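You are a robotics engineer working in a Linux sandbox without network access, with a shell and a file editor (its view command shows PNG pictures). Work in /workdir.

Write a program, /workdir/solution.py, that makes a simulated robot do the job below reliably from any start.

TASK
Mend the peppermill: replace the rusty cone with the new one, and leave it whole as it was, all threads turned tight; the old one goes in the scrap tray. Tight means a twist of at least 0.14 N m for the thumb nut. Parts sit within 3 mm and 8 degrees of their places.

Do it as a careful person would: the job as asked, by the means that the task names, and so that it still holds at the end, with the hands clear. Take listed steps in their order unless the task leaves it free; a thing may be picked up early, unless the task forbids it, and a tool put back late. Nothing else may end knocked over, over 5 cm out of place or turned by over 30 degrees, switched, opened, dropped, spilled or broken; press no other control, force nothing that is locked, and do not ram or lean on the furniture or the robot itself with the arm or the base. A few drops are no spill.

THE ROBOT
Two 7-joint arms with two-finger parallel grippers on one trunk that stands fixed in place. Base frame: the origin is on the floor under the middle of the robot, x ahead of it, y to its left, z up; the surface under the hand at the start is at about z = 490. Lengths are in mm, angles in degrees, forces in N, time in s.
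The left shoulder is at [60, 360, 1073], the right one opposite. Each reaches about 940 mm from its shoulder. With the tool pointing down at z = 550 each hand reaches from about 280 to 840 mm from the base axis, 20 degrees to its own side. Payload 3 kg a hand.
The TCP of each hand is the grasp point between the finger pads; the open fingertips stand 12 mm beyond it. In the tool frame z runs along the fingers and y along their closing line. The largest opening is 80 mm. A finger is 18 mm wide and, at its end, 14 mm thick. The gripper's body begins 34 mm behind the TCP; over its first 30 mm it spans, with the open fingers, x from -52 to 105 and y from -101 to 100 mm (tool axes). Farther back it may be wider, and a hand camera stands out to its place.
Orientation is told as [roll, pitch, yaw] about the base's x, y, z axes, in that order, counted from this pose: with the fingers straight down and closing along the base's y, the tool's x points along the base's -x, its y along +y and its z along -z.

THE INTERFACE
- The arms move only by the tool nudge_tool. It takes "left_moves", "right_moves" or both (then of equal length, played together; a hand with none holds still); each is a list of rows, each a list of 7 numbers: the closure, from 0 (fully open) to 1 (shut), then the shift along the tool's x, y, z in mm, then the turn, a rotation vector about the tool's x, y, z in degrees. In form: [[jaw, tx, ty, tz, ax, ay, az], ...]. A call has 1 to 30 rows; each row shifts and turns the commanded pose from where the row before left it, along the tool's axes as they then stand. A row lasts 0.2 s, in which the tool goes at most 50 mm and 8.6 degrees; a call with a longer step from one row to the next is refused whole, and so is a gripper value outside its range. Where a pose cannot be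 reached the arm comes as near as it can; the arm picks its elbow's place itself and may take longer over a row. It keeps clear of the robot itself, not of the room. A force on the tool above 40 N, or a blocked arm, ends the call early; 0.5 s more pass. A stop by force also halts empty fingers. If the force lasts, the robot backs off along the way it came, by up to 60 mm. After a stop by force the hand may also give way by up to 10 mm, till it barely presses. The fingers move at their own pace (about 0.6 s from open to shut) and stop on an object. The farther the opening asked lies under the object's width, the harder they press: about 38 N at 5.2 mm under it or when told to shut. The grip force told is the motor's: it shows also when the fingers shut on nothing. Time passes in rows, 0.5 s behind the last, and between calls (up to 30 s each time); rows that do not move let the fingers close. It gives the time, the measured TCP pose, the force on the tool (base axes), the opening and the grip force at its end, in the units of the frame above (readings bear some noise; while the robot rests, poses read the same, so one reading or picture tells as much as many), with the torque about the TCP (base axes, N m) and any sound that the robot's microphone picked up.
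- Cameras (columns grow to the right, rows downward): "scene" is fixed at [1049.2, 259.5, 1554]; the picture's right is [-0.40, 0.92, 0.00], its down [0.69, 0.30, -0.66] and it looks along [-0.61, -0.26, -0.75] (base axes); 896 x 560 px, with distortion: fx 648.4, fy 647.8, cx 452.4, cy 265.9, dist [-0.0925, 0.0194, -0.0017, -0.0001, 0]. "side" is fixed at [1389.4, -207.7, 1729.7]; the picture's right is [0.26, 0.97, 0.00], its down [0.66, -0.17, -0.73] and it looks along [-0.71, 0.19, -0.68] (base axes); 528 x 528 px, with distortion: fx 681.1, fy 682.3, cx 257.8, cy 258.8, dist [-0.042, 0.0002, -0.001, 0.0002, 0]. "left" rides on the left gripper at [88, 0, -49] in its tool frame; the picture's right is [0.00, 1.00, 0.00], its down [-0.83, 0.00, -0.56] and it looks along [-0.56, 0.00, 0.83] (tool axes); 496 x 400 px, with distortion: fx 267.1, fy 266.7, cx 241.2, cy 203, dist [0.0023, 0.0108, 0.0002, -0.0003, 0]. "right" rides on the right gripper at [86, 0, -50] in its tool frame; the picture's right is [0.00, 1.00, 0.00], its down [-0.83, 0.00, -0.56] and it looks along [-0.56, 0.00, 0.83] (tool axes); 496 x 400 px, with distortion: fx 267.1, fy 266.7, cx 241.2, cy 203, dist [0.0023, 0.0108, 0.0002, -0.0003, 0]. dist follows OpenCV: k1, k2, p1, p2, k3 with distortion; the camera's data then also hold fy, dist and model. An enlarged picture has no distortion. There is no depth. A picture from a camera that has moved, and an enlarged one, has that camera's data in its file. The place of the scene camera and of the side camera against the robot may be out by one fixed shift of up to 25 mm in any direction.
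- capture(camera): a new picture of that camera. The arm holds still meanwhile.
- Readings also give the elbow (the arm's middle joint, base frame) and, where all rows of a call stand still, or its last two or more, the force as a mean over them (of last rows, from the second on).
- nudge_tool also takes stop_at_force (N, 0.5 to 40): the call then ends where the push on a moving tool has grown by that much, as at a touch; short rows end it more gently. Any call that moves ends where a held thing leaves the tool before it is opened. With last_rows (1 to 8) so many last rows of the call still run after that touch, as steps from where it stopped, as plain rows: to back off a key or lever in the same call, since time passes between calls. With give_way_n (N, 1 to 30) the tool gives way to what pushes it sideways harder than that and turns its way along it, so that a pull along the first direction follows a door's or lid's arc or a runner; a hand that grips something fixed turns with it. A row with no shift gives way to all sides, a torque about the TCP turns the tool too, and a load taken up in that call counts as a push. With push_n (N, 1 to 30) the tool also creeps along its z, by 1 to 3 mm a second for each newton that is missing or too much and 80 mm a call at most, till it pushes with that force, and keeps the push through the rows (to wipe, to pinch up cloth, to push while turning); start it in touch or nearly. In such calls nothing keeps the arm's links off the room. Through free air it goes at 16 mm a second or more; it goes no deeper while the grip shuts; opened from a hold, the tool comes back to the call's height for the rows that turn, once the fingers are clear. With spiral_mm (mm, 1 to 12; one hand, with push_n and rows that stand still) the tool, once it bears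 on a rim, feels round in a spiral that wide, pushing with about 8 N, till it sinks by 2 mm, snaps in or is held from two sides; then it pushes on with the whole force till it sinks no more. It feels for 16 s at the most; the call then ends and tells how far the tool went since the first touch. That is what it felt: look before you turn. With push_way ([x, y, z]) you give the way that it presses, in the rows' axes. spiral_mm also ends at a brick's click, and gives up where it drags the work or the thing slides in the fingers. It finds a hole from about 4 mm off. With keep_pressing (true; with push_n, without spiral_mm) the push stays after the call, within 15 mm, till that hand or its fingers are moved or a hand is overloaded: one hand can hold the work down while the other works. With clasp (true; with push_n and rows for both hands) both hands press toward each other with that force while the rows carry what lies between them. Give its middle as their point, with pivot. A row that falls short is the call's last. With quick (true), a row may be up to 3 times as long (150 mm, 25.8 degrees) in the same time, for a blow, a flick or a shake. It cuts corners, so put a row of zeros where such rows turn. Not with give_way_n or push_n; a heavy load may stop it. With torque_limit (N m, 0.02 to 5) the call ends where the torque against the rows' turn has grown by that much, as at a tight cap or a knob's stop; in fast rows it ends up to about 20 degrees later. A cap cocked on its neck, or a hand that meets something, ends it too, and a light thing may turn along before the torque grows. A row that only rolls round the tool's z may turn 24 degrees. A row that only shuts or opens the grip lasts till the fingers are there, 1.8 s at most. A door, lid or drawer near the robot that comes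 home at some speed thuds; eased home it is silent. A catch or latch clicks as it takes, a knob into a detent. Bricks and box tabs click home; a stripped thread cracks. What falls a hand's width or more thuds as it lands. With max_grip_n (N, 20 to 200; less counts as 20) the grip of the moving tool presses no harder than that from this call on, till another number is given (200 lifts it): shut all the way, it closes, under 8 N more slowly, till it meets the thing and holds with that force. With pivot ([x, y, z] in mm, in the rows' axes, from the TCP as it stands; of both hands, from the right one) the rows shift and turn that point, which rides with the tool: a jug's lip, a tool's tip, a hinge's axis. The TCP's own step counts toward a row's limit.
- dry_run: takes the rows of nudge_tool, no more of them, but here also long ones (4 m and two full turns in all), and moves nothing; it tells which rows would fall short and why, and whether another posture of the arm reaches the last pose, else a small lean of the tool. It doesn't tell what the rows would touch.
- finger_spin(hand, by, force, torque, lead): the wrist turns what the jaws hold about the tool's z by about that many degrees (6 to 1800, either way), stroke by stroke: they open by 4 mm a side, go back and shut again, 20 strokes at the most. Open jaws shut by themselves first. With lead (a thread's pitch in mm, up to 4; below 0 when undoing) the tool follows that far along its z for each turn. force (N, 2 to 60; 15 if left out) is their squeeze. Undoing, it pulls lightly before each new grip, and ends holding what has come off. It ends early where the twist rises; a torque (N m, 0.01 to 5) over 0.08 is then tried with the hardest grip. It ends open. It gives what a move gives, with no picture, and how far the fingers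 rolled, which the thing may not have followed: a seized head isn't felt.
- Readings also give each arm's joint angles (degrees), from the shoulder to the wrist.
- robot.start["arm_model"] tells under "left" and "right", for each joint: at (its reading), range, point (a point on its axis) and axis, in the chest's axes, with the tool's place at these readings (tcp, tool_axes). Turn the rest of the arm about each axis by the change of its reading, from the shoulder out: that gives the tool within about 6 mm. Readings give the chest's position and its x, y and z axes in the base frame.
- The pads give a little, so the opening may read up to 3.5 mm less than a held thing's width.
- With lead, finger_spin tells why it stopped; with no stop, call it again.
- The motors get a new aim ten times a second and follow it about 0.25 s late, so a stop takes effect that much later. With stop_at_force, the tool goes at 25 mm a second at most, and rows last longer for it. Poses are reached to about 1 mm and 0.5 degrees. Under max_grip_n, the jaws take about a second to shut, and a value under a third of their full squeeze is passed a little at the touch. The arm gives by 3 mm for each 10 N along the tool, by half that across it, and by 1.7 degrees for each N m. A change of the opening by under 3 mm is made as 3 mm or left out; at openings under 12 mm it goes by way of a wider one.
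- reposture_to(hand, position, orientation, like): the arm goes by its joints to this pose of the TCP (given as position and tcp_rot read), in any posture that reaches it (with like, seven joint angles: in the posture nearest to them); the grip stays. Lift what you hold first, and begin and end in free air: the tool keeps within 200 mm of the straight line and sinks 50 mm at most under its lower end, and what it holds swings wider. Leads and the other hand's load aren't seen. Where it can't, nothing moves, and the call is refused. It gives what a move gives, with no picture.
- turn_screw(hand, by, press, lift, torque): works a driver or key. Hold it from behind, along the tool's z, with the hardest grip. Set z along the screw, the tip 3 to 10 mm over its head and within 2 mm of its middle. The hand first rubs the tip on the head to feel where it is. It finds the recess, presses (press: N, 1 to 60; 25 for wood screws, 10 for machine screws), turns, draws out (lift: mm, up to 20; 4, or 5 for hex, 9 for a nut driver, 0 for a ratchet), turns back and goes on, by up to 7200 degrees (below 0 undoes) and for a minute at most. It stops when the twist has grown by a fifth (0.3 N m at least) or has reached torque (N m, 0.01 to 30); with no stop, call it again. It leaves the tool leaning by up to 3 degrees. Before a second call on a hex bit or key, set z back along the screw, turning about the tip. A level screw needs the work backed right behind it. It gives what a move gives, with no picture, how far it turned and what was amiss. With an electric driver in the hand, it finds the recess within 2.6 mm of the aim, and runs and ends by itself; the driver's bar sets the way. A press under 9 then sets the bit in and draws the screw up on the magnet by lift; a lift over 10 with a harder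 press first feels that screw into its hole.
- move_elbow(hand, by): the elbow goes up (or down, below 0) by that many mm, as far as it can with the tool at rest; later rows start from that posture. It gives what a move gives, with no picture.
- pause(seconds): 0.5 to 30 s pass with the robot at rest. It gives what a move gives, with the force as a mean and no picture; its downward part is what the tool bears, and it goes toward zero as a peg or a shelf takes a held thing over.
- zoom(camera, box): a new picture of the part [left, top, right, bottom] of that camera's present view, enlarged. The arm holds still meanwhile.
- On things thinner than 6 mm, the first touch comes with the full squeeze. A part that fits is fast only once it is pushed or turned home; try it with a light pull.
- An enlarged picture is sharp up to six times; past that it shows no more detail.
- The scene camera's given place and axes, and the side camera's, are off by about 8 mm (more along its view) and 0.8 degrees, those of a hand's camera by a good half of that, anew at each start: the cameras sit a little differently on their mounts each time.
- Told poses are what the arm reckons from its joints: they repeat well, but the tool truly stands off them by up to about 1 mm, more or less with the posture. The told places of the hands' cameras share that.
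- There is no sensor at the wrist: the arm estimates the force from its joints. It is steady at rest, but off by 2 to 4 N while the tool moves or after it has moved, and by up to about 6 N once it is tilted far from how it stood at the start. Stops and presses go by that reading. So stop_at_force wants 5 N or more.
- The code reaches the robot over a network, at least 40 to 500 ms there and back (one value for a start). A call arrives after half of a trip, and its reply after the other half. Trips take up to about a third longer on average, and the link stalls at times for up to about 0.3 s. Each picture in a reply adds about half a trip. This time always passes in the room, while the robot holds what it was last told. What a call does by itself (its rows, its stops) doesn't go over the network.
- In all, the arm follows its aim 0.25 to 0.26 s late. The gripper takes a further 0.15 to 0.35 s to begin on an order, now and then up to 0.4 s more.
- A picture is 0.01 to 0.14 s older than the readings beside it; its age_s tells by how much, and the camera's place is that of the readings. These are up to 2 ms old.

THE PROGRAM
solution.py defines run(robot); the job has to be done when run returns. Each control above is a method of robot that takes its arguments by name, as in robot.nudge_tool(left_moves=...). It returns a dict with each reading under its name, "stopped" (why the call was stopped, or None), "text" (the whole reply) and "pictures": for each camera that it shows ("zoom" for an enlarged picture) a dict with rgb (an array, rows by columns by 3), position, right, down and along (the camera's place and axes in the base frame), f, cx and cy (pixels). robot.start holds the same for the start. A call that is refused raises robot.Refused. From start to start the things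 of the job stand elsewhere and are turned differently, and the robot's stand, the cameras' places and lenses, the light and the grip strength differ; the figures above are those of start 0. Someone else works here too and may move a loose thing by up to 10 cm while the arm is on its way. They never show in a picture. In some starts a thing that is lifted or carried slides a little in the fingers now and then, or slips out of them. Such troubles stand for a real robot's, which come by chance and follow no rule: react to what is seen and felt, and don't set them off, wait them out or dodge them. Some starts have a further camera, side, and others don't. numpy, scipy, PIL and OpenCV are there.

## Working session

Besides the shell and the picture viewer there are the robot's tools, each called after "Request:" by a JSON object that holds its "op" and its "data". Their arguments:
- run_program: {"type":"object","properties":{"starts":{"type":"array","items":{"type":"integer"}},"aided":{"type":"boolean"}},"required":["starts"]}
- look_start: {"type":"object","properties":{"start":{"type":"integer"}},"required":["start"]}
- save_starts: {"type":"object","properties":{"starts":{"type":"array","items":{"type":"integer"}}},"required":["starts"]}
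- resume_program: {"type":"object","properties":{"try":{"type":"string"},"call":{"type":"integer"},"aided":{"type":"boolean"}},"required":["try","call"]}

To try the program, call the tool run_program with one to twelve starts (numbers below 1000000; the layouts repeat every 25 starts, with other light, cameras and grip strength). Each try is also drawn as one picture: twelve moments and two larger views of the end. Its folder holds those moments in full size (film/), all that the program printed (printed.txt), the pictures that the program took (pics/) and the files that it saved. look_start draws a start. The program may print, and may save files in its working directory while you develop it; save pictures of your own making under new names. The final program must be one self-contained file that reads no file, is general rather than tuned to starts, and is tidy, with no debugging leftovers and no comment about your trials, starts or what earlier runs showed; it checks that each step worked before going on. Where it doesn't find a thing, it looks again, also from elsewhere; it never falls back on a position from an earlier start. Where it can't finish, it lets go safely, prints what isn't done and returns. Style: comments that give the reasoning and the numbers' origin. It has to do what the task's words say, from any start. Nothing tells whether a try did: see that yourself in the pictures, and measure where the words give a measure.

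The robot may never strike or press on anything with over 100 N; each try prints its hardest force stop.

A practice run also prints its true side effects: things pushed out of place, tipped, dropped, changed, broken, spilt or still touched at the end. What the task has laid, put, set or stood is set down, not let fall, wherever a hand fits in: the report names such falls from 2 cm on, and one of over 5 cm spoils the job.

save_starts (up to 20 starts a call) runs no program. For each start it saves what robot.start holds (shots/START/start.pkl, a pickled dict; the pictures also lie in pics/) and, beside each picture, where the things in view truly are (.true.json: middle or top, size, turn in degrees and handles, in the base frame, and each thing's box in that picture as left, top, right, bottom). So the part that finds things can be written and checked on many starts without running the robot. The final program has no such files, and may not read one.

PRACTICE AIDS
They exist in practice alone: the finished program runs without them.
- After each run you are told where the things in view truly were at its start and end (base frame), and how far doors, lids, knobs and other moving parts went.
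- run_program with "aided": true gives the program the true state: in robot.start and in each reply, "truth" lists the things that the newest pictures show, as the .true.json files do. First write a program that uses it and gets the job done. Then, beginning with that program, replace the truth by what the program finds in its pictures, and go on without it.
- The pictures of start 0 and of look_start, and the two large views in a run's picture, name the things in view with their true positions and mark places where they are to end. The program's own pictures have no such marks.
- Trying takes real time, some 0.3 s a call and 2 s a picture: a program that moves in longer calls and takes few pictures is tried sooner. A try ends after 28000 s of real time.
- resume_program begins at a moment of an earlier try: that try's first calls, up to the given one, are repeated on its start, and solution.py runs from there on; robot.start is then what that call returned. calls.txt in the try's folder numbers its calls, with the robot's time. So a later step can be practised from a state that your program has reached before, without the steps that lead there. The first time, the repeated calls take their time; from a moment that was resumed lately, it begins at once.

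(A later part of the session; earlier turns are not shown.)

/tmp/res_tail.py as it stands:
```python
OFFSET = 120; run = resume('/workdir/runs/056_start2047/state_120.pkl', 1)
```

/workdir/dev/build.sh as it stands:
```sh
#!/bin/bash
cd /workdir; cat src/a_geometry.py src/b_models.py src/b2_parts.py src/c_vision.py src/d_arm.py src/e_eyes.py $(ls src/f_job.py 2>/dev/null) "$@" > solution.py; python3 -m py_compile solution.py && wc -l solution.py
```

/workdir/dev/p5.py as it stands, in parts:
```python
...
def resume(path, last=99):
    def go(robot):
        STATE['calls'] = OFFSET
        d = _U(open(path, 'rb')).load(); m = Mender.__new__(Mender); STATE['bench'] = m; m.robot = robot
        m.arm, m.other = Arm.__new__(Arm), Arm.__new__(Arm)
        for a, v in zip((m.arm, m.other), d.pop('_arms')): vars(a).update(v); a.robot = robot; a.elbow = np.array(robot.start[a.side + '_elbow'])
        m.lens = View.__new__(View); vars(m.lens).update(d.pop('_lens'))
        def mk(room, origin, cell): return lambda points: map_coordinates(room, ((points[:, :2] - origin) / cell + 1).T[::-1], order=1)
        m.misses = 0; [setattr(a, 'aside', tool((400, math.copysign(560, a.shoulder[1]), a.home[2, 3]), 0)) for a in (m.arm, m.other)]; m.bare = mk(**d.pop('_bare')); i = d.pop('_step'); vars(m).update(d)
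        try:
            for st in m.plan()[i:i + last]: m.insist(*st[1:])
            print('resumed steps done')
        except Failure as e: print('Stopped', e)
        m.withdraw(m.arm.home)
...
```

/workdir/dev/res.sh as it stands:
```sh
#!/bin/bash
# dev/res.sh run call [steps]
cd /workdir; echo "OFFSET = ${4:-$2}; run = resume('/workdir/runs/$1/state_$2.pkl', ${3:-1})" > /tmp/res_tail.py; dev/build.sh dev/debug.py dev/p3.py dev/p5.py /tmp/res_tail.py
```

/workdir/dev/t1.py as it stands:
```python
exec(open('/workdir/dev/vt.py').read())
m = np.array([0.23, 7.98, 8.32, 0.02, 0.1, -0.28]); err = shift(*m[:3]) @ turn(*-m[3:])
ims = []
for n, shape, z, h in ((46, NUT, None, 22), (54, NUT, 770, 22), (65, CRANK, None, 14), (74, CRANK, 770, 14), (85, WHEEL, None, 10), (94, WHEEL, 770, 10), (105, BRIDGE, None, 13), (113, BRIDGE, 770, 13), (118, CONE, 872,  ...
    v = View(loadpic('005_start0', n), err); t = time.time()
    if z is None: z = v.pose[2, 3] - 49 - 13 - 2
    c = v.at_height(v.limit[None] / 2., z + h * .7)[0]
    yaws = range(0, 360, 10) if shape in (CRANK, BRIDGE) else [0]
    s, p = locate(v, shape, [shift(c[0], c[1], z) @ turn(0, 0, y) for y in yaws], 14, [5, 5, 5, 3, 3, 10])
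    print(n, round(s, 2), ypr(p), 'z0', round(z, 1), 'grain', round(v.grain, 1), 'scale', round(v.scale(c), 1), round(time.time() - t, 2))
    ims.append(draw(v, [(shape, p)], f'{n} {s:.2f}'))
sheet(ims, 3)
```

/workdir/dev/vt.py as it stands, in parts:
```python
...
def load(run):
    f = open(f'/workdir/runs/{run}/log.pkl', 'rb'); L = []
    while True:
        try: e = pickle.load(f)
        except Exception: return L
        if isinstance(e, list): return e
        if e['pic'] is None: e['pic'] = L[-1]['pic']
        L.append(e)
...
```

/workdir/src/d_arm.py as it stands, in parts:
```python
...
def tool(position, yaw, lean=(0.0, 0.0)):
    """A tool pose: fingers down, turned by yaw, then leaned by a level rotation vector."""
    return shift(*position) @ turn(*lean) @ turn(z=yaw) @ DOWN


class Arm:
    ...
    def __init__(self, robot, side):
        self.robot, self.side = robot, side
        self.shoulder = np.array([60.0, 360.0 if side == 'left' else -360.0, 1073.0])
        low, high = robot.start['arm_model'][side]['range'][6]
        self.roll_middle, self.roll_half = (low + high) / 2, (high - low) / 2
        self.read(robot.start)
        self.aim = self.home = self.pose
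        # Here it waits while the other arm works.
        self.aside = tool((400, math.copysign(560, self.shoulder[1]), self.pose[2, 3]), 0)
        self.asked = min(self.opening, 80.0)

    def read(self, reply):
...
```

```bash
cd /workdir; cat src/e_eyes.py
```

```text
# ------------------------------------------------------------------------- seeing and getting about

FOUND = 0.45   # the share of a model's edges that has to show for a thing to count as found
GLIMPSED = 0.3   # the same for a thing that is known to be there, and may be half hidden
LIKELY = 0.4   # the same over two views; bare table or another thing gives up to 0.35
SURE = 0.52    # from this share on, a search does not try further places
LEVEL = 6.0    # a thing that leans less than this counts as standing
LOOK_HEIGHT = RIM + 120.0   # the TCP over the mill's foot for a look: any held part clears the tip


class Bench:
    """What is known of the things on the table, and the looks and paths that go with it."""

    def __init__(self, robot):
        self.robot = robot
        self.arm = Arm(robot, 'left')
        self.lens = View(robot.start['pictures']['left'])
        self.mount = inv(self.arm.pose) @ self.lens.told
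        self.error = np.eye(4)
        self.mill = self.board = None
        self.stack = {}    # the parts on the spindle, each with its pose in the mill's frame
        self.loose = {}    # the things on the table, each with its pose
        self.lost = {}     # the things that have to be looked for, each with its last known pose
        self.searches = 0
        self.held = None   # the part in the fingers
        self.hold = None   # its pose in the tool frame
        self.grip_width = 0.0
        self.makeshift = False   # whether the present hold only serves to lay the part down
        self.nut_bias = None   # how much too high the pictures show the nut
        self.bare = None   # gives the distance from points to the edge of the bare table top
        self.spots = []    # where a part may be laid

    def place(self, part):
        return self.mill @ self.stack[part]

    def things(self, but=()):
        """Shape and pose of everything that stands on the table or sits on the spindle."""
        known = [(part.shape, self.place(part)) for part in self.stack if part not in but]
        known += [(thing.shape, pose) for thing, pose in self.loose.items() if thing not in but]
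        return known + [(shape, pose) for shape, pose in ((MILL, self.mill), (BOARD, self.board))
                        if pose is not None and shape not in but]

    def table(self):
        return self.mill[2, 3] - BOARD_THICKNESS

    def gaps(self, points, but=()):
        """The distances of points from the table and from all that is on it."""
        return np.min([points[:, 2] - self.table()]
                      + [shape.gap(apply(inv(at), points)) for shape, at in self.things(but)], 0)

    def clearance(self, pose, opening, load=True):
        """The least gap between the hand at this pose, with its load, and anything else."""
        points = hand_points(opening)
        if self.held and load:
            points = np.vstack([points, apply(self.hold, self.held.shape.points)])
        # The wrist's housing fits into a ball of 80 mm radius.
        return min(self.gaps(apply(pose, points)).min(),
                   self.gaps(self.arm.wrist(pose)[None])[0] - 80)

    def move(self, *goals):
        self.heed(self.arm.move(*goals))

    def heed(self, stopped):
        """After a move that had to run to its end."""
        self.check_fingers()
        if stopped:
            raise Setback(f'the arm was stopped: {stopped}')

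    def check_fingers(self):
        """The fingers press on all the time, so they shut further once the part is gone."""
        if self.held and self.arm.opening < self.grip_width - 4:
            part, self.held = self.held, None
            self.lost[part] = self.arm.pose @ self.hold
            raise Setback(f'the {part.name} slipped out of the fingers')

    def travel(self, goal):
        """Go to a pose in free air, and arrive there with the elbow up.

        Near the robot the elbow may swing aside and stay there, which cramps the joints. Turning
        the hand alone swings it by up to 40 degrees.
        """
        self.cross(goal)
        if self.arm.swivel() > 45 or not alike(self.arm.pose, goal):
            # Cramped like that, the arm has to fold before it can rise.
            self.cross(tool((*self.arm.home[:2, 3], self.mill[2, 3] + LOOK_HEIGHT), 0))
            self.move(self.arm.home)
            self.arm.reset()
            self.cross(goal)
        if not alike(self.arm.pose, goal):
            raise Setback('the arm fell short of its goal')

    def cross(self, goal):
        """Up, across and down. It crosses as low as is safe, so that a slip would fall little."""
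        ends = (self.arm.aim, goal)
        opening = max(self.arm.opening, self.arm.asked)
        lowest = max(pose[2, 3] for pose in ends)
        for height in np.arange(lowest, max(lowest, self.mill[2, 3] + 280) + 1, 15):
            a, b = (self.arm.within_reach(shift(z=height - pose[2, 3]) @ pose, 0) for pose in ends)
            if all(self.clearance(pose, opening) > 12 for pose in self.arm.line(a, b, step=20)):
                break
        self.move(a, b, goal)

    def look(self, points, margin, but=()):
        """An enlarged picture that shows these points and margin mm around them."""
        local = apply(inv(self.arm.pose @ self.mount @ self.error), points)
        pixels = self.lens.pixels(local)
        extra = margin * self.lens.focal[0] / max(local[:, 2].mean(), 50.0)
        low = np.clip(pixels.min(axis=0) - extra, 0, self.lens.limit)
        high = np.clip(pixels.max(axis=0) + extra, 0, self.lens.limit)
        # The box keeps the picture's proportions, and more than six times shows nothing new.
        half = self.lens.limit / 2 * np.clip(((high - low) / self.lens.limit).max(), 1 / 6, 1)
        middle = np.clip((low + high) / 2, half, self.lens.limit - half)
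        box = np.round([*(middle - half), *(middle + half)]).astype(int).tolist()
        view = View(self.robot.zoom(camera='left', box=box)['pictures']['zoom'], self.error)
        if tray in but:   # its outline is strong, and the soft shadows along it must not count
            view.grain = max(view.grain, 8.0)
        view.screens = [(Shape(4.0, *finger_blocks(self.arm.opening)), self.arm.pose)]
        view.screens += [(shape, pose) for shape, pose in self.things(but) if shape is not BOARD]
        if self.held and self.held not in but:
            view.screens.append((self.held.shape, self.arm.pose @ self.hold))
        return view

    def vantage(self, point, height, swing=0.0):
        """A tool pose from which the camera, 88 mm behind the TCP, sees the point well."""
        # It stays off the robot's trunk and off the waiting right hand.
        point = np.maximum(point + [0, 0, height], (350, -280, 0))
        return self.arm.within_reach(tool(point, bearing(point - self.arm.shoulder) + swing))

    # ----- the mill

    def spot_mill(self, view, height=None):
        """The mill's pose from its blue bowl and its edges; its yaw is good up to quarter turns."""
        best = (0.0, None)
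        eye = view.pose[:3, 3]
        for rim in blue_bowls(view):
            if height is None:
                stretches = np.arange(0.86, 1.07, 0.02)
            else:
                stretches = [(height + RIM - eye[2]) / (rim[2] - eye[2])]
            poses = [shift(*(eye + (rim - eye) * stretch)) @ shift(z=-RIM) @ turn(z=yaw)
                     for stretch in stretches for yaw in range(0, 90, 5)]
            spread = [5, 5, 10 if height is None else 0.3, 0.1, 0.1, 5]
            best = best_of([best, locate(view, MILL, poses, 9, spread, tries=5)])
        return best[1] if best[0] > 0.35 else None

    def first_sight(self):
        """Find the mill from high up: where the cameras first showed blue, else all over."""
        height = self.arm.pose[2, 3]
        guesses = [rim for picture in self.robot.start['pictures'].values()
                   for rim in blue_bowls(View(picture))[:1]]
        for x, y, *_ in guesses + [(x, y) for x in (700, 500) for y in (150, -100, 400)]:
            self.move(self.arm.within_reach(tool((x - 60, y, height), 0)))
            picture = self.robot.capture(camera='left')['pictures']['left']
            for rim in blue_bowls(View(picture)):
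                view = self.look([rim - [0, 0, 20]], 115)
                pose = self.spot_mill(view)
                if pose is not None:
                    return view, pose
        raise Failure('the mill was not found')

    def calibrate(self):
        """Find the mill and, together with it, how the camera truly sits on the hand.

        The camera may be 12 mm off its told place, and a bore leaves a play of 0.4 mm. Views of
        the mill from three sides show the level part of that error and the camera's turn; the
        finger pads show the part along the fingers.
        """
        view, pose = self.first_sight()
        self.mill = pose
        views, poses = [view], [pose]
        for swing in (0, 130, -130):
            over = self.mill[:3, 3] + [0, 0, LOOK_HEIGHT + 15]
            self.travel(self.arm.within_reach(tool(over, self.arm.middle_yaw(over) + swing)))
            view = self.look(self.mill_top(), 25, but=[MILL])
            pose = self.spot_mill(view)
            if pose is None or apart(pose, self.mill) > 35:
                raise Setback('the mill was not where it had been seen')
            views.append(view)
            poses.append(pose)

        # A first guess: the shift of the camera that makes the views agree on the mill's place.
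        rows = [np.c_[np.eye(3), -view.told[:3, :3]] for view in views] + [np.eye(6)[3:] / 20]
        guess = np.linalg.lstsq(np.vstack(rows), np.concatenate([p[:3, 3] for p in poses]
                                                                + [np.zeros(3)]), rcond=None)[0]
        mill, error = shift(*guess[:3]) @ turn(z=bearing(pose[:3, 0])), shift(*guess[3:])
        sights = [(view, MILL) for view in views]
        spread = [8, 8, 8, 0.7, 0.7, 0.7, 8, 8, 8, 0.02, 0.02, 3]

        def place(x):
            camera = inv(varied(error, x[:6]))
            return [camera @ (inv(view.told) @ varied(mill, x[6:]) if shape is MILL
                              else inv(self.mount)) for view, shape in sights]

        x, _ = fit(sights, place, spread, (4, 3, 2, 1, 0.6))
        mill, error = varied(mill, x[6:]), varied(error, x[:6])

        self.error = error
        self.travel(self.arm.within_reach(tool(over, self.arm.middle_yaw(over))))
        rises = []
        for opening in (20.0, 40.0):
            self.arm.grip(opening)
            pads = fingers(self.arm.opening)
            view = self.look(apply(self.arm.pose, pads.points), 14)
            view.screens = []
            starts = [shift(z=dz) @ self.arm.pose for dz in np.arange(-14, 14.1, 0.5)]
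            share, pose = locate(view, pads, starts, 1.5, [1, 1, 3, 0.1, 0.1, 0.1])
            if share < FOUND:
                raise Setback('the finger pads were not seen')
            rises.append(pose[2, 3] - self.arm.pose[2, 3])
            sights.append((view, pads))
        # Pads that seem too high mean a camera, and with it a mill, that lie lower.
        lower = shift(z=-np.mean(rises))
        mill, error = lower @ mill, inv(view.told) @ lower @ view.told @ error
        x, share = fit(sights, place, spread)
        if share < FOUND:
            raise Setback('the views of the mill disagree')
        self.mill, self.error = self.level(varied(mill, x[6:])), varied(error, x[:6])

    @staticmethod
    def level(pose):
        return shift(*pose[:3, 3]) @ turn(z=bearing(pose[:3, 0]))

    def mill_top(self):
        """What a picture of the mill has to show: the box's top corners and the nut."""
        return apply(self.mill, [(x, y, 85) for x in (-64, 64) for y in (-64, 64)]
                     + [(0, 0, SPINDLE_TIP + 14)])

    def see_mill(self):
        """Renew the mill's pose from where the hand is. Returns the picture."""
        view = self.look(self.mill_top(), 3, but=[MILL])
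        poses = [self.mill @ turn(z=yaw) for yaw in (0, -4, 4, -8, 8, -12, 12)]
        share, pose = locate(view, MILL, poses, 5, [3, 3, 0.3, 0.05, 0.05, 5], tries=2)
        if share < GLIMPSED:
            self.find_mill_again()
            raise Setback('the mill had been moved')
        self.mill = self.level(pose)
        return view

    def find_mill_again(self):
        """Rise, and look for the mill around its last place from up to three sides."""
        if not self.held:   # the fingers may be shut on the nut, and would lift the mill by it
            self.arm.grip(NUT_WIDTH + 30)
        self.move(self.arm.within_reach(shift(z=self.mill[2, 3] + 300 - self.arm.aim[2, 3])
                                        @ self.arm.aim))
        for swing in (0, -100, 70):
            self.travel(self.vantage(self.mill[:3, 3], 330, swing))
            view = self.look([self.mill[:3, 3] + [0, 0, RIM]], 200, but=[MILL, *self.stack])
            pose = self.spot_mill(view, self.mill[2, 3])
            if pose is not None:
                old = bearing(self.mill[:3, 0])
                self.mill = shift(*pose[:3, 3]) @ turn(z=old + wrap(bearing(pose[:3, 0]) - old, 90))
                return
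        raise Failure('the mill was not found again')

    def see_on_spindle(self, view, part, yaws, rises):
        """The best fit of a part on the spindle: share of edges found, pose in the mill's frame."""
        screens = view.screens
        view.screens = [s for s in screens if s[0] not in (part.shape, MILL)] + [(MILL, self.mill)]
        poses = [self.mill @ shift(z=part.seat + rise) @ turn(z=yaw)
                 for yaw in yaws for rise in rises]
        # A loose crank sags by some degrees, the other parts stay level.
        lean = 2.5 if part is crank else 0.5
        share, pose = locate(view, part.shape, poses, 0.3, [0.2, 0.2, 1, lean, lean, 4])
        view.screens = screens
        local = inv(self.mill) @ pose
        return share, shift(z=local[2, 3]) @ turn(z=bearing(local[:3, 0]))

    def see_nut(self):
        """Renew the mill's pose and the nut's height on it. Returns its rise over the seat."""
        share, pose = self.see_on_spindle(self.see_mill(), nut, [0], np.arange(-1, 10, 0.4))
        if share < GLIMPSED:
            if self.rise() > THREAD - 2:   # so far up, it may have fallen off
                self.lost[nut] = self.place(nut)
                del self.stack[nut]
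            raise Setback('the thumb nut was not seen on the spindle')
        if self.nut_bias is None:   # at the first look it is still tight on its seat
            self.nut_bias = pose[2, 3] - nut.seat
        self.stack[nut] = shift(z=-self.nut_bias) @ pose
        return self.rise()

    def rise(self):
        """How far the nut is over its seat."""
        return self.stack[nut][2, 3] - nut.seat

    def see_crank(self):
        """Renew the crank's yaw. The nut or a finger may hide its arm, so try other sides."""
        corners = apply(self.mill, [(x, y, crank.seat + 20) for x in (-75, 75) for y in (-75, 75)])
        for swing in (None, 100, -60):
            if swing:
                self.travel(self.vantage(self.mill[:3, 3], LOOK_HEIGHT + 15, swing))
            view = self.look(corners, 0, but=[crank])
            share, pose = self.see_on_spindle(view, crank, range(0, 360, 3), [0])
            if share > FOUND:
                self.stack[crank] = shift(z=crank.seat) @ turn(z=bearing(pose[:3, 0]))
                return
        raise Setback('the crank was not seen on the spindle')

    def see_hold(self):
        """Renew the held part's pose. Between the pads it can slide, and swing about their line."""
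        part, pose = self.held, self.arm.pose @ self.hold
        points = part.shape.points[np.hypot(*part.shape.points[:, :2].T) < 60]
        view = self.look(apply(pose, points), 8, but=[part])
        axes = self.arm.pose[:3, [2, 0, 1]]
        share, seen = refine(view, part.shape, pose, [0.5, 0.5, 0.5, 2, 0.5, 1], axes)
        poses = [self.arm.pose @ turn(y=swing) @ self.hold for swing in range(-18, 19, 3)]
        other, slid = locate(view, part.shape, poses, 7, [3, 3, 0.5, 2, 0.5, 4], axes)
        if other > share + 0.05:
            share, seen = other, slid
        if share < GLIMPSED:
            self.makeshift = True
            raise Setback(f'the {part.name} was not seen in the fingers')
        self.hold = inv(self.arm.pose) @ seen

    # ----- the table

    def survey(self):
        """Find the green board, and map the bare table top between it and the robot."""
        x, y, top = self.mill[:3, 3]
        self.travel(tool((x - 230, y + 40, top + 380), 0))
        view = View(self.robot.capture(camera='left')['pictures']['left'], self.error)
        cell, origin = 4.0, np.array([x - 400, y - 480])
        grid = origin + cell * np.stack(np.meshgrid(np.arange(190), np.arange(240)), -1)

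        def colours(height):
            return np.log(view.colours(np.dstack([grid, 0 * grid[..., 0] + height])) + 4)

        red, green, blue = np.moveaxis(colours(top), -1, 0)
        mask = ((green - red > 0.15) & (green - blue > -0.1)).astype(np.uint8)
        patches = cv2.findContours(cv2.morphologyEx(mask, cv2.MORPH_OPEN, np.ones((3, 3))),
                                   cv2.RETR_EXTERNAL, cv2.CHAIN_APPROX_NONE)[0]
        patches = [patch for patch in patches if cv2.contourArea(patch) * cell**2 > 4000]
        if not patches:
            raise Setback('the board was not seen')
        middle, sides, yaw = cv2.minAreaRect(np.vstack(patches))
        rough = (shift(*(origin + cell * np.array(middle)), self.table())
                 @ turn(z=yaw if sides[0] > sides[1] else yaw + 90))
        view.screens = self.things()
        share, pose = locate(view, BOARD, [rough @ turn(z=swing) for swing in (-1, 0, 1)], 8,
                             [3, 3, 0.1, 0.01, 0.01, 1])
        self.board = pose if share > FOUND else rough

        # Bare wood is what looks like the strip just around the board; its grooves are narrow.
        colour = cv2.medianBlur(colours(self.table()), 5)
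        gap = BOARD.gap(apply(inv(self.board), np.dstack([grid, 0 * red + top - 1])))
        unlike = colour - np.median(colour[(gap > 20) & (gap < 60)], axis=0)
        wood = ((abs(unlike[..., 0] - unlike[..., 1]) < 0.12) & (abs(unlike[..., 1]) < 0.4)
                & (abs(unlike[..., 1] - unlike[..., 2]) < 0.25) & (gap > 0))
        room = cell * cv2.distanceTransform(np.pad(wood, 1).astype(np.uint8), cv2.DIST_L2, 3)
        self.bare = lambda points: map_coordinates(
            room, ((points[:, :2] - origin) / cell + 1).T[::-1], order=1)
        # The robot's side of the mill comes first: a part that rolls off there stays in reach.
        self.spots = sorted(grid[::4, ::4][room[1:-1:4, 1:-1:4] > 40],
                            key=lambda spot: np.linalg.norm(spot - [x - 150, y + 40]))

    # ----- loose things

    def in_tray(self, part):
        if part not in self.loose or tray not in self.loose:
            return False
        x, y, _ = apply(inv(self.loose[tray]) @ self.loose[part], part.shape.middle)
        return abs(x) < 41.6 and abs(y) < 51.6

    def see_close(self, thing, pose, half):
        """The thing's pose within half mm of this one, from an enlarged picture, or None."""
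        view = self.look(apply(pose, thing.shape.points), half, but=[thing])
        upright = thing.shape.round and tilt(pose) < LEVEL
        swings = [0] if upright else np.arange(-16, 17, 4)
        lean = 0.3 if upright or thing is tray else 3.0
        poses = [shift(*pose[:3, 3]) @ turn(z=swing) @ shift(*-pose[:3, 3]) @ pose
                 for swing in swings]
        share, pose = locate(view, thing.shape, poses, half, [5, 5, 0.5, lean, lean, 5])
        return pose if share > FOUND and view.in_sight(thing.shape, pose) > 0.5 else None

    def two_sides(self, point, size):
        """Two tool poses whose cameras stand well apart and see past the mill to this point."""
        ring = point + size * np.array([(0, 0, 0), (1, 0, 0), (0, 1, 0), (-1, 0, 0), (0, -1, 0)])

        def sight(pose):
            camera = pose @ self.mount
            hidden = MILL.hides(apply(inv(self.mill), ring), apply(inv(self.mill), camera[:3, 3]))
            shown = self.lens.shows(self.lens.pixels(apply(inv(camera), ring)))
            return 0.1 + np.mean(shown & ~hidden)

        poses = [self.vantage(np.array([*point[:2], self.mill[2, 3]]), LOOK_HEIGHT + 15, swing)
                 for swing in sorted(range(-150, 151, 30), key=abs)]
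        return max(itertools.combinations(filter(self.arm.reaches, poses), 2),
                   key=lambda pair: math.prod(map(sight, pair))
                   * min(apart(*(pose @ self.mount for pose in pair)), 145))

    def rate(self, thing, views, pose):
        """Fit a suggested pose to two views. Returns how well it does, and the fitted pose."""
        share, pose = triangulate(*views, thing, pose)
        if not any(has_colour(thing, view, pose) for view in views):
            return 0.0, pose
        share *= min(1, *(2 * view.in_sight(thing.shape, pose) for view in views))
        # It rests on something or hangs on the spindle, and it cannot lie inside another thing,
        # though it may have pushed a loose one aside a little.
        points = apply(pose, thing.shape.points)
        gaps = self.gaps(points)
        floating = gaps.min() if apart(pose, self.mill) > 4 else 0
        sunk = -self.gaps(points, but=self.loose).min()
        return share - 0.04 * (max(floating, sunk, 2) - 2) - np.mean(gaps < -2), pose

    def see_lying(self, thing, point):
        """The best fit (score, pose) of a thing that lies any way at about this point."""
        shape, views = thing.shape, []
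        half = shape.size + 18
        for pose in self.two_sides(point, shape.size):
            self.travel(pose)
            views.append(self.look([point], half + 0.7 * shape.size, but=[thing]))
        score, pose = best_of(self.rate(thing, pair, pose) for pair in (views, views[::-1])
                              for pose in sweep(pair[0], thing, point, half))
        twins = [pose @ shift(z=2 * waist) @ turn(x=180) for waist in thing.waists]
        score, pose = best_of([(score, pose), *(self.rate(thing, views, twin) for twin in twins)])
        if tilt(pose @ inv(thing.rest)) < LEVEL:
            pose = self.level(pose @ inv(thing.rest)) @ thing.rest
        # The two views give its height to 2 mm; those of table, board and tray are known better.
        gap = self.gaps(apply(pose, shape.points), but=[MILL, *self.stack]).min()
        return score, shift(z=-np.clip(gap, -2, 2) if gap < 5 else 0) @ pose

    def clues(self, thing, middle, fallen):
        """Where the thing may be, by a wide picture of this point; the likeliest place first."""
        points, strength = oddities(self.look([middle], 1000), thing.shape.size, middle[2] + 8)
        if fallen:   # known things are left out of that picture, but it may lie on or in them
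            nooks = [*apply(self.mill, [(x, y, RIM - 6) for x in (-30, 30) for y in (-30, 30)]),
                     apply(self.mill, (0, 0, SPINDLE_TIP))]
            if tray in self.loose:
                nooks.append(apply(self.loose[tray], (0, 0, 18)))
            points, strength = np.vstack([points, *nooks]), np.r_[strength, [0.3] * len(nooks)]
        distance = np.linalg.norm((points - middle)[:, :2], axis=1)
        order = np.argsort(-np.minimum(strength, 0.8) / (100 + distance))
        return points[order][distance[order] < 270][:10]

    def follow_clues(self, thing, middle, fallen, tried):
        """Yield the fits (score, pose) of a thing at the clues around a point, from two sides."""
        for swing in (0, -130):
            self.travel(self.vantage(middle, 300, swing))
            for point in self.clues(thing, middle, fallen):
                if all(np.linalg.norm(point - old) > 0.7 * thing.shape.size for old in tried):
                    tried.append(point)
                    score, pose = self.see_lying(thing, point)
                    yield score, pose
                    if score > GLIMPSED:   # a look that is centred on it may show more
                        yield self.see_lying(thing, apply(pose, thing.shape.middle))

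    def search(self, thing, around, fallen=True):
        """Look for a thing near a pose, then farther out."""
        self.searches += 1
        if self.searches > 36:
            raise Failure(f'the {thing.name} keeps getting lost')
        self.loose.pop(thing, None)
        self.lost[thing] = around
        best, tried = (LIKELY, None), []
        sure = SURE - 0.05 * (thing is new_cone)   # its skirt mirrors the ground, and hardly shows
        for offset in (0, 0), (0, 250), (0, -250), (-220, 0), (200, 0), (-220, 300), (-220, -300):
            middle = np.array([*(around[:2, 3] + offset), self.mill[2, 3]])
            if apart(shift(*middle), shift(*self.arm.shoulder)) > 1000:
                continue
            for hit in self.follow_clues(thing, middle, fallen, tried):
                best = best_of([best, hit])
                if best[0] > sure:
                    break
            if best[1] is not None:
                # Of the turns in which it looks the same, the nearest to the old one is likeliest.
                turns = [best[1] @ turn(z=yaw) for yaw in range(0, 360, thing.period)]
                self.loose[thing] = max(turns, key=lambda pose: pose[:3, 0] @ around[:3, 0])
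                del self.lost[thing]
                return
        raise Failure(f'the {thing.name} was not found')

    def find_lost(self, part):
        """A part that slipped may have slid back down the spindle, or lie on the table."""
        last = self.lost[part]
        self.loose.pop(part, None)
        self.arm.grip(40.0)
        if apart(last, self.mill) < 100:
            self.travel(self.vantage(self.mill[:3, 3], LOOK_HEIGHT))
            self.see_mill()
            seats = [self.mill @ shift(z=part.seat) @ turn(z=yaw) for yaw in range(0, 360, 90)]
            view = self.look(np.vstack([apply(seat, part.shape.points) for seat in seats]), 10)
            yaws = range(0, part.period, 3) if part in (crank, bridge) else [0]
            share, pose = self.see_on_spindle(view, part, yaws, [0] if part is crank else range(10))
            if share > FOUND:
                self.stack[part] = pose
                del self.lost[part]
                return
        self.search(part, last)
```

```bash
cd /workdir; python3 - <<'E'
import pickle,glob
s=pickle.load(open(sorted(glob.glob('shots/*/start.pkl'))[0],'rb'))
for side in ('left','right'):
    m=s['arm_model'][side]
    print(side,m['range'][6],m['axis'][6],m['at'][6],m['tool_axes'])
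E
cat dev/p3.py; cat dev/p4.py; cat /tmp/t1.py; cat /tmp/st.py
```

```text
left [-209.0, 119.0] [0.0003, 0.0003, 1.0] 8.9 [[-1.0, 0.0005, 0.0003], [0.0005, 1.0, -0.0003], [-0.0003, -0.0003, -1.0]]
right [-209.0, 119.0] [-0.0013, 0.0012, -1.0] 14.99 [[-1.0, 0.0007, 0.0013], [0.0007, 1.0, 0.0012], [-0.0013, 0.0012, -1.0]]

_finit = Failure.__init__
def _fi(s, *a): _finit(s, *a); say('FAILURE', *a)
Failure.__init__ = _fi
for _n in ('set_on_table', 'fetch', 'turn_over', 'pick_up', 'drag', 'find_lost', 'search'):
    def _w(f, n=_n):
        def g(s, *a, **k):
            say('DO', n, *[getattr(x, 'name', '') for x in a[:1]]); return f(s, *a, **k)
        g.__name__ = n
        return g
    _c = Handler if _n in Handler.__dict__ else Bench
    setattr(_c, _n, _w(getattr(_c, _n)))
def _truth(part): return STATE['truth'].get(part.name) or STATE['truth'].get('mill ' + part.name) or {}
def _vs(part, pose):
    t = _truth(part)
    return 'truth %s tilt %s off %s' % (t.get('centre'), t.get('tilt'), (apply(pose, part.shape.middle) - t['centre']).round(1)) if t else 'no truth'
_close = Handler.close_on
def _cl(s, part, pose, grasp):
    say('GRASP', part.name, _p(pose), 'tool', s.arm.coordinates(grasp), 'askew %.0f' % tilt(inv(grasp) @ pose @ DOWN), _vs(part, pose)); return _close(s, part, pose, grasp)
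Handler.close_on = _cl
_sweep = sweep
def sweep(view, thing, point, half):
    r = _sweep(view, thing, point, half); record('sweep', view, thing.shape, r[0], 0.0, point=point, half=half, thing=thing.name); return r
_lying = Bench.see_lying
def _ly(s, thing, point):
    t = _time.time(); score, pose = _lying(s, thing, point)
    say('LYING', thing.name, 'at', point.round(0), 'score %.2f' % score, _p(pose), 'gap %.1f' % s.gaps(apply(pose, thing.shape.points)).min(), _vs(thing, pose), '%.0fs' % (_time.time() - t)); return score, pose
Bench.see_lying = _ly
_clues = Bench.clues
def _clu(s, thing, middle, fallen):
    look = s.look
    def spy(*a, **k):
        v = look(*a, **k); record('wide', v, thing.shape, shift(*middle), 0.0, thing=thing.name); return v
    s.look = spy
    try: return _clues(s, thing, middle, fallen)
    finally: del s.look
Bench.clues = _clu
_footing = Handler.footing
def _fo(s, part):
    r = _footing(s, part); say('FOOTING', None if r is None else round(tilt(r))); return r
Handler.footing = _fo
for _n in ('proper_grasp', 'makeshift_grasp', 'free_place'):
    def _w(f, n=_n):
        def g(s, *a):
            t = _time.time(); r = f(s, *a)
            if _time.time() - t > 3 or r is None: say('PLAN', n, 'none' if r is None else 'ok', '%.1f' % (_time.time() - t))
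            return r
        return g
    setattr(Handler, _n, _w(getattr(Handler, _n)))
_unw = Arm.reset
def _uw(s):
    a = s.swivel(); _unw(s); say('UNWRING', round(a), round(s.swivel()), _p(s.pose), s.opening)
Arm.reset = _uw
_cross = Bench.cross
def _cr(s, goal):
    _cross(s, goal); say('SWIVEL %.0f lean %.0f slack %.0f' % (s.arm.swivel(), tilt(goal @ DOWN), s.arm.slack(goal)), s.arm.side)
Bench.cross = _cr
run = wrapped(run)

# ---- dev fault injection: open the fingers at a random row of a carry
import random
INJ = dict(n=0, max=4, p=0.4, rng=None, on=False)
_travel = Bench.travel
def _tr(s, goal):
    if INJ['rng'] is None: INJ['rng'] = random.Random(int(s.arm.home[0, 3] * 100) + SEED)
    INJ['on'] = bool(s.held) and INJ['n'] < INJ['max'] and np.linalg.norm(goal[:3, 3] - s.arm.aim[:3, 3]) > 120 and INJ['rng'].random() < INJ['p'] and s.arm.side == 'left' and not s.makeshift
    try: return _travel(s, goal)
    finally: INJ['on'] = False
Bench.travel = _tr
_play = Arm.play
def _pl(s, poses, **o):
    if not INJ['on']: return _play(s, poses, **o)
    INJ['on'] = False; INJ['n'] += 1
    k = INJ['rng'].randrange(0, min(len(poses), 27) - 2); rows = []
    for i, pose in enumerate(poses[:k + 3]):
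        step = inv(s.aim) @ pose; s.aim = pose
        rows.append([1.0 if i < k else 1 - (s.opening + 10) / 80, *step[:3, 3].tolist(), *Rotation.from_matrix(step[:3, :3]).as_rotvec(degrees=True).tolist()])
    say('INJECT', STATE['bench'].held.name, k, 'of', len(poses), 'at', poses[min(k + 1, len(poses) - 1)][:3, 3] - STATE['bench'].mill[:3, 3])
    s.read(s.robot.nudge_tool(left_moves=rows)); s.read(s.robot.nudge_tool(left_moves=[[1, 0, 0, 0, 0, 0, 0]]))
    return 'injected'
Arm.play = _pl
SEED = 7
exec(open('/tmp/st.py').read())
import time
m=restore('056_start2047',120); pose=m.loose[crank]; left=m.arm
for arm in (left,m.other):
    m.arm=arm
    t=time.time(); g=m.makeshift_grasp(crank,pose); print(arm.side,'grasp',None if g is None else arm.coordinates(g).round(0),'%.0fs'%(time.time()-t))
    t=time.time(); g,s=m.way_out(crank,pose); print(arm.side,'drag',None if g is None else (arm.coordinates(g).round(0),s.round(0)),'%.0fs'%(time.time()-t))
exec(open('/tmp/ds.py').read()); exec(open('/workdir/src/f_job.py').read())
class _U(pickle.Unpickler):
    def persistent_load(s, n): return THINGS[n]
def restore(run, call):
    f = glob.glob(f'/workdir/runs/{run}/**/state_{call}.pkl', recursive=True)[0]
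    d = _U(open(f, 'rb')).load(); m = Mender.__new__(Mender)
    m.arm, m.other = Arm.__new__(Arm), Arm.__new__(Arm)
    for a, v in zip((m.arm, m.other), d.pop('_arms')): vars(a).update(v)
    m.lens = View.__new__(View); vars(m.lens).update(d.pop('_lens'))
    def mk(room, origin, cell): return lambda points: map_coordinates(room, ((points[:, :2] - origin) / cell + 1).T[::-1], order=1)
    m.bare = mk(**d.pop('_bare')); d.pop('_step'); vars(m).update(d); return m
NM={id(v):k for k,v in dict(MILL=MILL,TRAY=TRAY,CONE=CONE,BRIDGE=BRIDGE,WHEEL=WHEEL,CRANK=CRANK,NUT=NUT,BOARD=BOARD).items()}
def worst(h,g,o,but=()):
    w=(99,'')
    for nm,pts in (('palm',PALM.points),('fing',np.vstack([b.surface(6.0) for b in finger_blocks(o)]))):
        P=apply(g,pts); w=min(w,(P[:,2].min()-h.table(),nm+'-table'),*[(s.gap(apply(inv(at),P)).min(),nm+'-'+NM[id(s)]) for s,at in h.things(but)])
    return round(w[0],1),w[1]
```

```bash
cd /workdir; cat dev/sub.py; cat > /tmp/ed.py <<'E'
F='/workdir/src/d_arm.py'
s=open(F).read()
a=s.index("        self.shoulder = np.array([60.0")
b=s.index("        self.read(robot.start)")
s=s[:a]+"""        mirror = 1 if side == 'left' else -1   # the right arm is the left one's mirror image
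        self.shoulder = np.array([60.0, 360.0 * mirror, 1073.0])
        low, high = robot.start['arm_model'][side]['range'][6]
        self.roll_middle, self.roll_half = mirror * (low + high) / 2, (high - low) / 2
"""+s[b:]
s=s.replace("""        # Here it waits while the other arm works.
        self.aside = tool((400, math.copysign(560, self.shoulder[1]), self.pose[2, 3]), 0)
""","""        self.aside = tool((400, 560 * mirror, self.pose[2, 3]), 0)   # out of the other's way
""")
open(F,'w').write(s)
E
python3 /tmp/ed.py; sed -n 10,28p src/d_arm.py
sed -i 's/m.misses = 0; \[setattr/m.other.roll_middle = 45.0; m.misses = 0; [setattr/' dev/p5.py
sed -i 's/^m=restore(\(.*\)); pose=/m=restore(\1); m.other.roll_middle=45.0; pose=/' /tmp/t1.py; cat /tmp/ds.py | head; python3 /tmp/t1.py
```

```text
import glob
def _find(a):
    hits = [f for f in sorted(glob.glob('/workdir/src/*.py')) for _ in range(open(f).read().count(a))]
    if len(hits) != 1: print('!!! NOT APPLIED', len(hits), repr(a[:90])); return None
    return hits[0]
def sub(a, b):
    f = _find(a)
    if f: s = open(f).read(); open(f, 'w').write(s.replace(a, b))
def between(a, b, new):
    f = _find(a)
    if f:
        s = open(f).read(); i = s.index(a); j = s.find(b, i + 1) if b else len(s)
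        if j < 0: print('!!! NO END', repr(b)); return
        open(f, 'w').write(s[:i] + new + s[j:])
    return shift(*position) @ turn(*lean) @ turn(z=yaw) @ DOWN


class Arm:
    """One arm. Rows count from the commanded pose, so that is kept here as aim."""

    def __init__(self, robot, side):
        self.robot, self.side = robot, side
        mirror = 1 if side == 'left' else -1   # the right arm is the left one's mirror image
        self.shoulder = np.array([60.0, 360.0 * mirror, 1073.0])
        low, high = robot.start['arm_model'][side]['range'][6]
        self.roll_middle, self.roll_half = mirror * (low + high) / 2, (high - low) / 2
        self.read(robot.start)
        self.aim = self.home = self.pose
        self.aside = tool((400, 560 * mirror, self.pose[2, 3]), 0)   # out of the other's way
        self.asked = min(self.opening, 80.0)

    def read(self, reply):
        angles = reply[f'{self.side}_tcp_rot']
exec(open('/workdir/dev/vt.py').read())
THINGS={t.name:t for t in (nut,crank,wheel,bridge,old_cone,new_cone,tray)}
def pairs():
    out=[]
    for e in drops('023_*'):
        out.append(dict(run=e['run'],thing=e['part'],point=e['point'],views=e['views'],truth=e['truth'],mill=e['mill'],board=e['board']))
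    for d in sorted(glob.glob('/workdir/runs/022_*')):
        run=d.split('/')[-1]; L=[e for e in load(run) if e['tag']=='sweep']
        for a,b in zip(L[::2],L[1::2]):
            out.append(dict(run=run,thing=a['thing'],point=a['point'],views=[a,b],truth=b['truth'],mill=b['mill'],board=b['board']))
left grasp None 15s
left drag None 6s
right grasp [874. -32. 810. 197.  24. -38.] 8s
right drag (array([866., -31., 826., 180.,  -0., -40.]), array([ 42., -42.,   0.])) 0s
```

```bash
cd /workdir; dev/res.sh 056_start2047 120 1; grep -c "roll_middle = 45.0" solution.py
```

```text
2273 solution.py
1
```

Request:
{"op": "resume_program", "data": {"try": "056_start2047", "call": 120, "aided": true}}

```text
start 2047: the program ran to its end; ended at 960 s after 106 calls; force stops 0; side effects: none; picture: runs/058_start2047/film.png
truly, at the start (base frame, mm): peppermill middle [770.0, 148.0, 866.0], turned -83.0 degrees; new cone middle [770.0, 343.0, 806.0], turned -66.0 degrees; mill bridge middle [775.0, 149.0, 908.0], turned -83.0 degrees; setting wheel middle [775.0, 149.0, 921.0], turned -83.0 degrees; mill crank middle [779.0, 109.0, 946.0], turned -83.0 degrees; thumb nut middle [775.0, 149.0, 951.0], turned -83.0 degrees; rusty cone middle [775.0, 149.0, 894.0], turned -83.0 degrees; scrap tray top [725.0, -28.0, 788.0], turned -90.0 degrees
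truly, at the end (base frame, mm): peppermill middle [771.0, 149.0, 866.0], turned -83.0 degrees; new cone middle [770.0, 343.0, 806.0], turned -66.0 degrees; mill bridge middle [776.0, 149.0, 908.0], turned -83.0 degrees; setting wheel middle [776.0, 150.0, 921.0], turned -84.0 degrees; mill crank middle [549.0, 139.0, 789.0], turned 149.0 degrees; thumb nut middle [600.0, 197.0, 781.0], turned 173.0 degrees; rusty cone middle [776.0, 149.0, 894.0], turned -84.0 degrees; scrap tray top [724.0, -30.0, 788.0], turned -91.0 degrees
Trying again: the crank slipped out of the fingers.
Trying again: the fingers did not close on the crank.
resumed steps done
```

```bash
cd /workdir; grep -v "RESID\|SWIVEL" runs/058_start2047/log.txt | cut -c1-170 | awk '!/ N[0-9]+ /' | head -90
```

```text
120|0 STEP park crank
120|0 DO pick_up crank
120|0 PLAN proper_grasp none 0.0
120|0 PLAN makeshift_grasp none 16.9
120|0 DO drag crank
120|0 DO fetch crank
120|0 STEP unload
122|359 PLAN makeshift_grasp ok 10.1
123|376  R30  [819.9, -76.4, 1184.4] [-21.0, 37.4, -179.7] F [-1.0, -0.9, -0.8] Tz -0.04 o 43.0 0.1 J [37, 29, -22, 78, 32, 36, -186] 
124|380  R14  [841.0, -51.4, 848.8] [-14.6, 42.4, -168.9] F [0.0, -0.1, -1.1] Tz -0.03 o 43.0 0.1 J [11, 60, 15, 78, 4, 0, -188] 
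124|380 GRASP crank [881.66 -30.59 796.31 y97.3 t78.6] tool [874.2  -32.32 809.72 196.72  23.51 -37.62] askew 41 truth [856.0, 5.0, 797.0] tilt 78 off [1.2 1.5 0.4]
125|382  R4  [856.5, -41.4, 829.3] [-14.6, 42.4, -168.8] F [-0.1, 0.1, -1.1] Tz -0.07 o 43.0 0.0 J [12, 66, 14, 70, 4, 2, -187] 
126|384  R7 {'stop_at_force': 7.0} [874.4, -31.2, 809.5] [-14.6, 42.4, -168.8] F [-1.3, 0.7, -0.1] Tz -0.05 o 43.1 0.9 J [14, 74, 14, 57, 3, 6, -186] 
127|385  R2  [874.3, -31.4, 809.4] [-14.6, 42.4, -168.8] F [-0.9, 0.2, -1.6] Tz -0.08 o 43.0 0.0 J [14, 74, 14, 57, 3, 6, -186] 
128|386  R1  [874.3, -31.4, 810.5] [-14.7, 42.2, -168.9] F [-1.4, -1.7, 1.1] Tz -0.12 o 25.4 41.2 J [14, 74, 14, 57, 3, 7, -186] 
129|389  R7 {'stop_at_force': 10.0} [857.5, -41.9, 830.0] [-14.3, 42.2, -168.6] F [-0.8, 0.4, -1.8] Tz -0.07 o 25.3 40.8 J [12, 66, 14, 69, 2, 3, -186] 
129|389 STEP unload
129|389 DO set_on_table crank
129|389 FOOTING 12
130|395  R30  [735.9, 34.4, 904.8] [-26.4, -1.5, 89.0] F [-0.3, -0.3, 1.1] Tz -0.08 o 0.0 28.6 J [62, 52, -38, 86, 26, 29, -68] ['stopped in row 22 (right hand): the held
130|395 SETBACK the crank slipped out of the fingers
131|396  R1  [735.9, 34.4, 904.9] [-26.4, -1.5, 89.0] F [0.0, -0.3, 0.5] Tz -0.01 o 14.0 0.0 J [62, 52, -38, 86, 26, 29, -68] 
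132|403  R30  [399.7, -559.8, 1185.3] [-0.1, -0.1, 0.2] F [-0.6, 1.3, -0.7] Tz -0.03 o 14.0 0.0 J [37, -52, -47, 129, -35, 91, 3] 
132|403 DO find_lost crank
133|404 DO search crank
139|418 LYING crank at [750.  63. 793.] score 0.38 [764.20 25.36 817.62 y-178.4 t94.1] gap -1.8 truth [790.0, 33.0, 797.0] tilt 78 off [-64.3 -28.6  13.5] 37s
143|456 LYING crank at [726.   4. 811.] score 0.42 [836.07 32.92 798.66 y151.3 t93.1] gap 0.0 truth [790.0, 33.0, 797.0] tilt 78 off [1.7 1.5 0. ] 41s
147|495 LYING crank at [659. -31. 793.] score 0.27 [691.63 -77.59 810.37 y0.6 t143.2] gap -1.8 truth [790.0, 33.0, 797.0] tilt 78 off [-57.2 -98.3   2.1] 38s
151|532 LYING crank at [643.  81. 793.] score 0.28 [741.55 7.74 809.20 y166.6 t112.8] gap -1.8 truth [790.0, 33.0, 797.0] tilt 78 off [-83.2   1.6  19. ] 39s
155|569 LYING crank at [918. -60. 793.] score 0.21 [882.97 -77.60 797.87 y-178.7 t85.3] gap -0.6 truth [790.0, 33.0, 797.0] tilt 78 off [  54.5 -131.4   -7. ] 39s
159|607 LYING crank at [727. -27. 803.] score 0.43 [682.68 -65.00 802.55 y1.1 t120.5] gap -1.8 truth [790.0, 33.0, 797.0] tilt 78 off [ -66.4 -114.4   -0.4] 37s
163|645 LYING crank at [724. -81. 797.] score 0.55 [673.00 -66.22 802.15 y0.0 t80.0] gap -1.8 truth [790.0, 33.0, 797.0] tilt 78 off [ -77.9 -118.9   12.7] 37s
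163|645 PLAN proper_grasp none 0.0
165|678 SEE see_close CRANK 0.45 [676.31 -66.79 802.07 y-0.4 t80.8] 0.5s
165|678 GRASP crank [676.31 -66.79 802.07 y-0.4 t80.8] tool [755.38 -97.96 813.43 -79.    22.91 -30.95] askew 60 truth [790.0, 33.0, 797.0] tilt 78 off [ -74.5 -119.8   1
171|689 SETBACK the fingers did not close on the crank
171|689 DO pick_up crank
171|689 DO find_lost crank
172|690 DO search crank
178|705 LYING crank at [656. -31. 793.] score 0.29 [683.17 -81.20 806.71 y-3.8 t106.7] gap -7.0 truth [790.0, 33.0, 797.0] tilt 78 off [-67.7 -97.7  -3.3] 30s
182|742 LYING crank at [751.  63. 793.] score 0.40 [686.60 20.39 797.40 y2.0 t94.5] gap -1.8 truth [790.0, 33.0, 797.0] tilt 78 off [-63.3 -31.1   5.3] 35s
186|778 LYING crank at [727.   2. 802.] score 0.41 [836.04 33.08 799.16 y151.4 t93.7] gap 0.0 truth [790.0, 33.0, 797.0] tilt 78 off [1.7 1.6 0.2] 38s
190|816 LYING crank at [817.  28. 793.] score 0.61 [835.86 31.11 796.22 y150.1 t77.2] gap -0.0 truth [790.0, 33.0, 797.0] tilt 78 off [1.6 1.1 1.6] 38s
190|816 PLAN proper_grasp none 0.0
190|816 PLAN makeshift_grasp ok 3.5
192|851 SEE see_close CRANK 0.61 [835.40 29.86 796.09 y150.5 t78.1] 0.6s
192|851 GRASP crank [835.40 29.86 796.09 y150.5 t78.1] tool [ 749.73   43.38  805.66 -117.66   34.67  -24.18] askew 36 truth [790.0, 33.0, 797.0] tilt 78 off [ 1.  -0.4 -
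198|861 SEE tight CRANK 0.51 [825.43 14.29 817.17 y150.7 t78.3]
198|861 SEE see_hold CRANK 0.48 [825.15 14.62 818.22 y150.2 t82.2] 0.6s
198|861 HOLD crank [ 3.3  80.03 21.32 89.97 36.06  0.31] -> [ 3.62 80.49 21.35 89.78 36.33  0.51]
198|861 DO set_on_table crank
198|861 FOOTING 0
201|874 CONTACT -1.95
203|876 DO pick_up crank
203|876 DO find_lost crank
204|878 DO search crank
210|893 LYING crank at [599. 118. 793.] score 0.74 [601.71 116.89 771.11 y149.5 t2.5] gap 0.0 truth [565.0, 137.0, 789.0] tilt 3 off [1.8 0.5 0.3] 32s
212|927 SEE see_close CRANK 0.75 [601.08 116.50 771.27 y149.7 t2.3] 0.7s
212|927 GRASP crank [601.08 116.50 771.27 y149.7 t2.3] tool [ 600.54  116.74  785.75 -210.34   -0.93   -2.11] askew 0 truth [565.0, 137.0, 789.0] tilt 3 off [ 1.1 -0.1  0
218|936 SEE tight CRANK 0.58 [599.78 116.11 799.72 y149.5 t3.3]
218|936 SEE see_hold CRANK 0.58 [600.05 115.95 799.87 y149.5 t3.7] 0.6s
218|936 HOLD crank [-0.51 -0.01  0.03  0.24 -0.11 -0.04] -> [-0.72  0.28  0.17  0.43  0.79 -0.22]
218|936 DO set_on_table crank
218|936 FOOTING 0
221|945 CONTACT -inf
223|948 STEP unload
226|960 END rss 205 cpu 366 real 576
```

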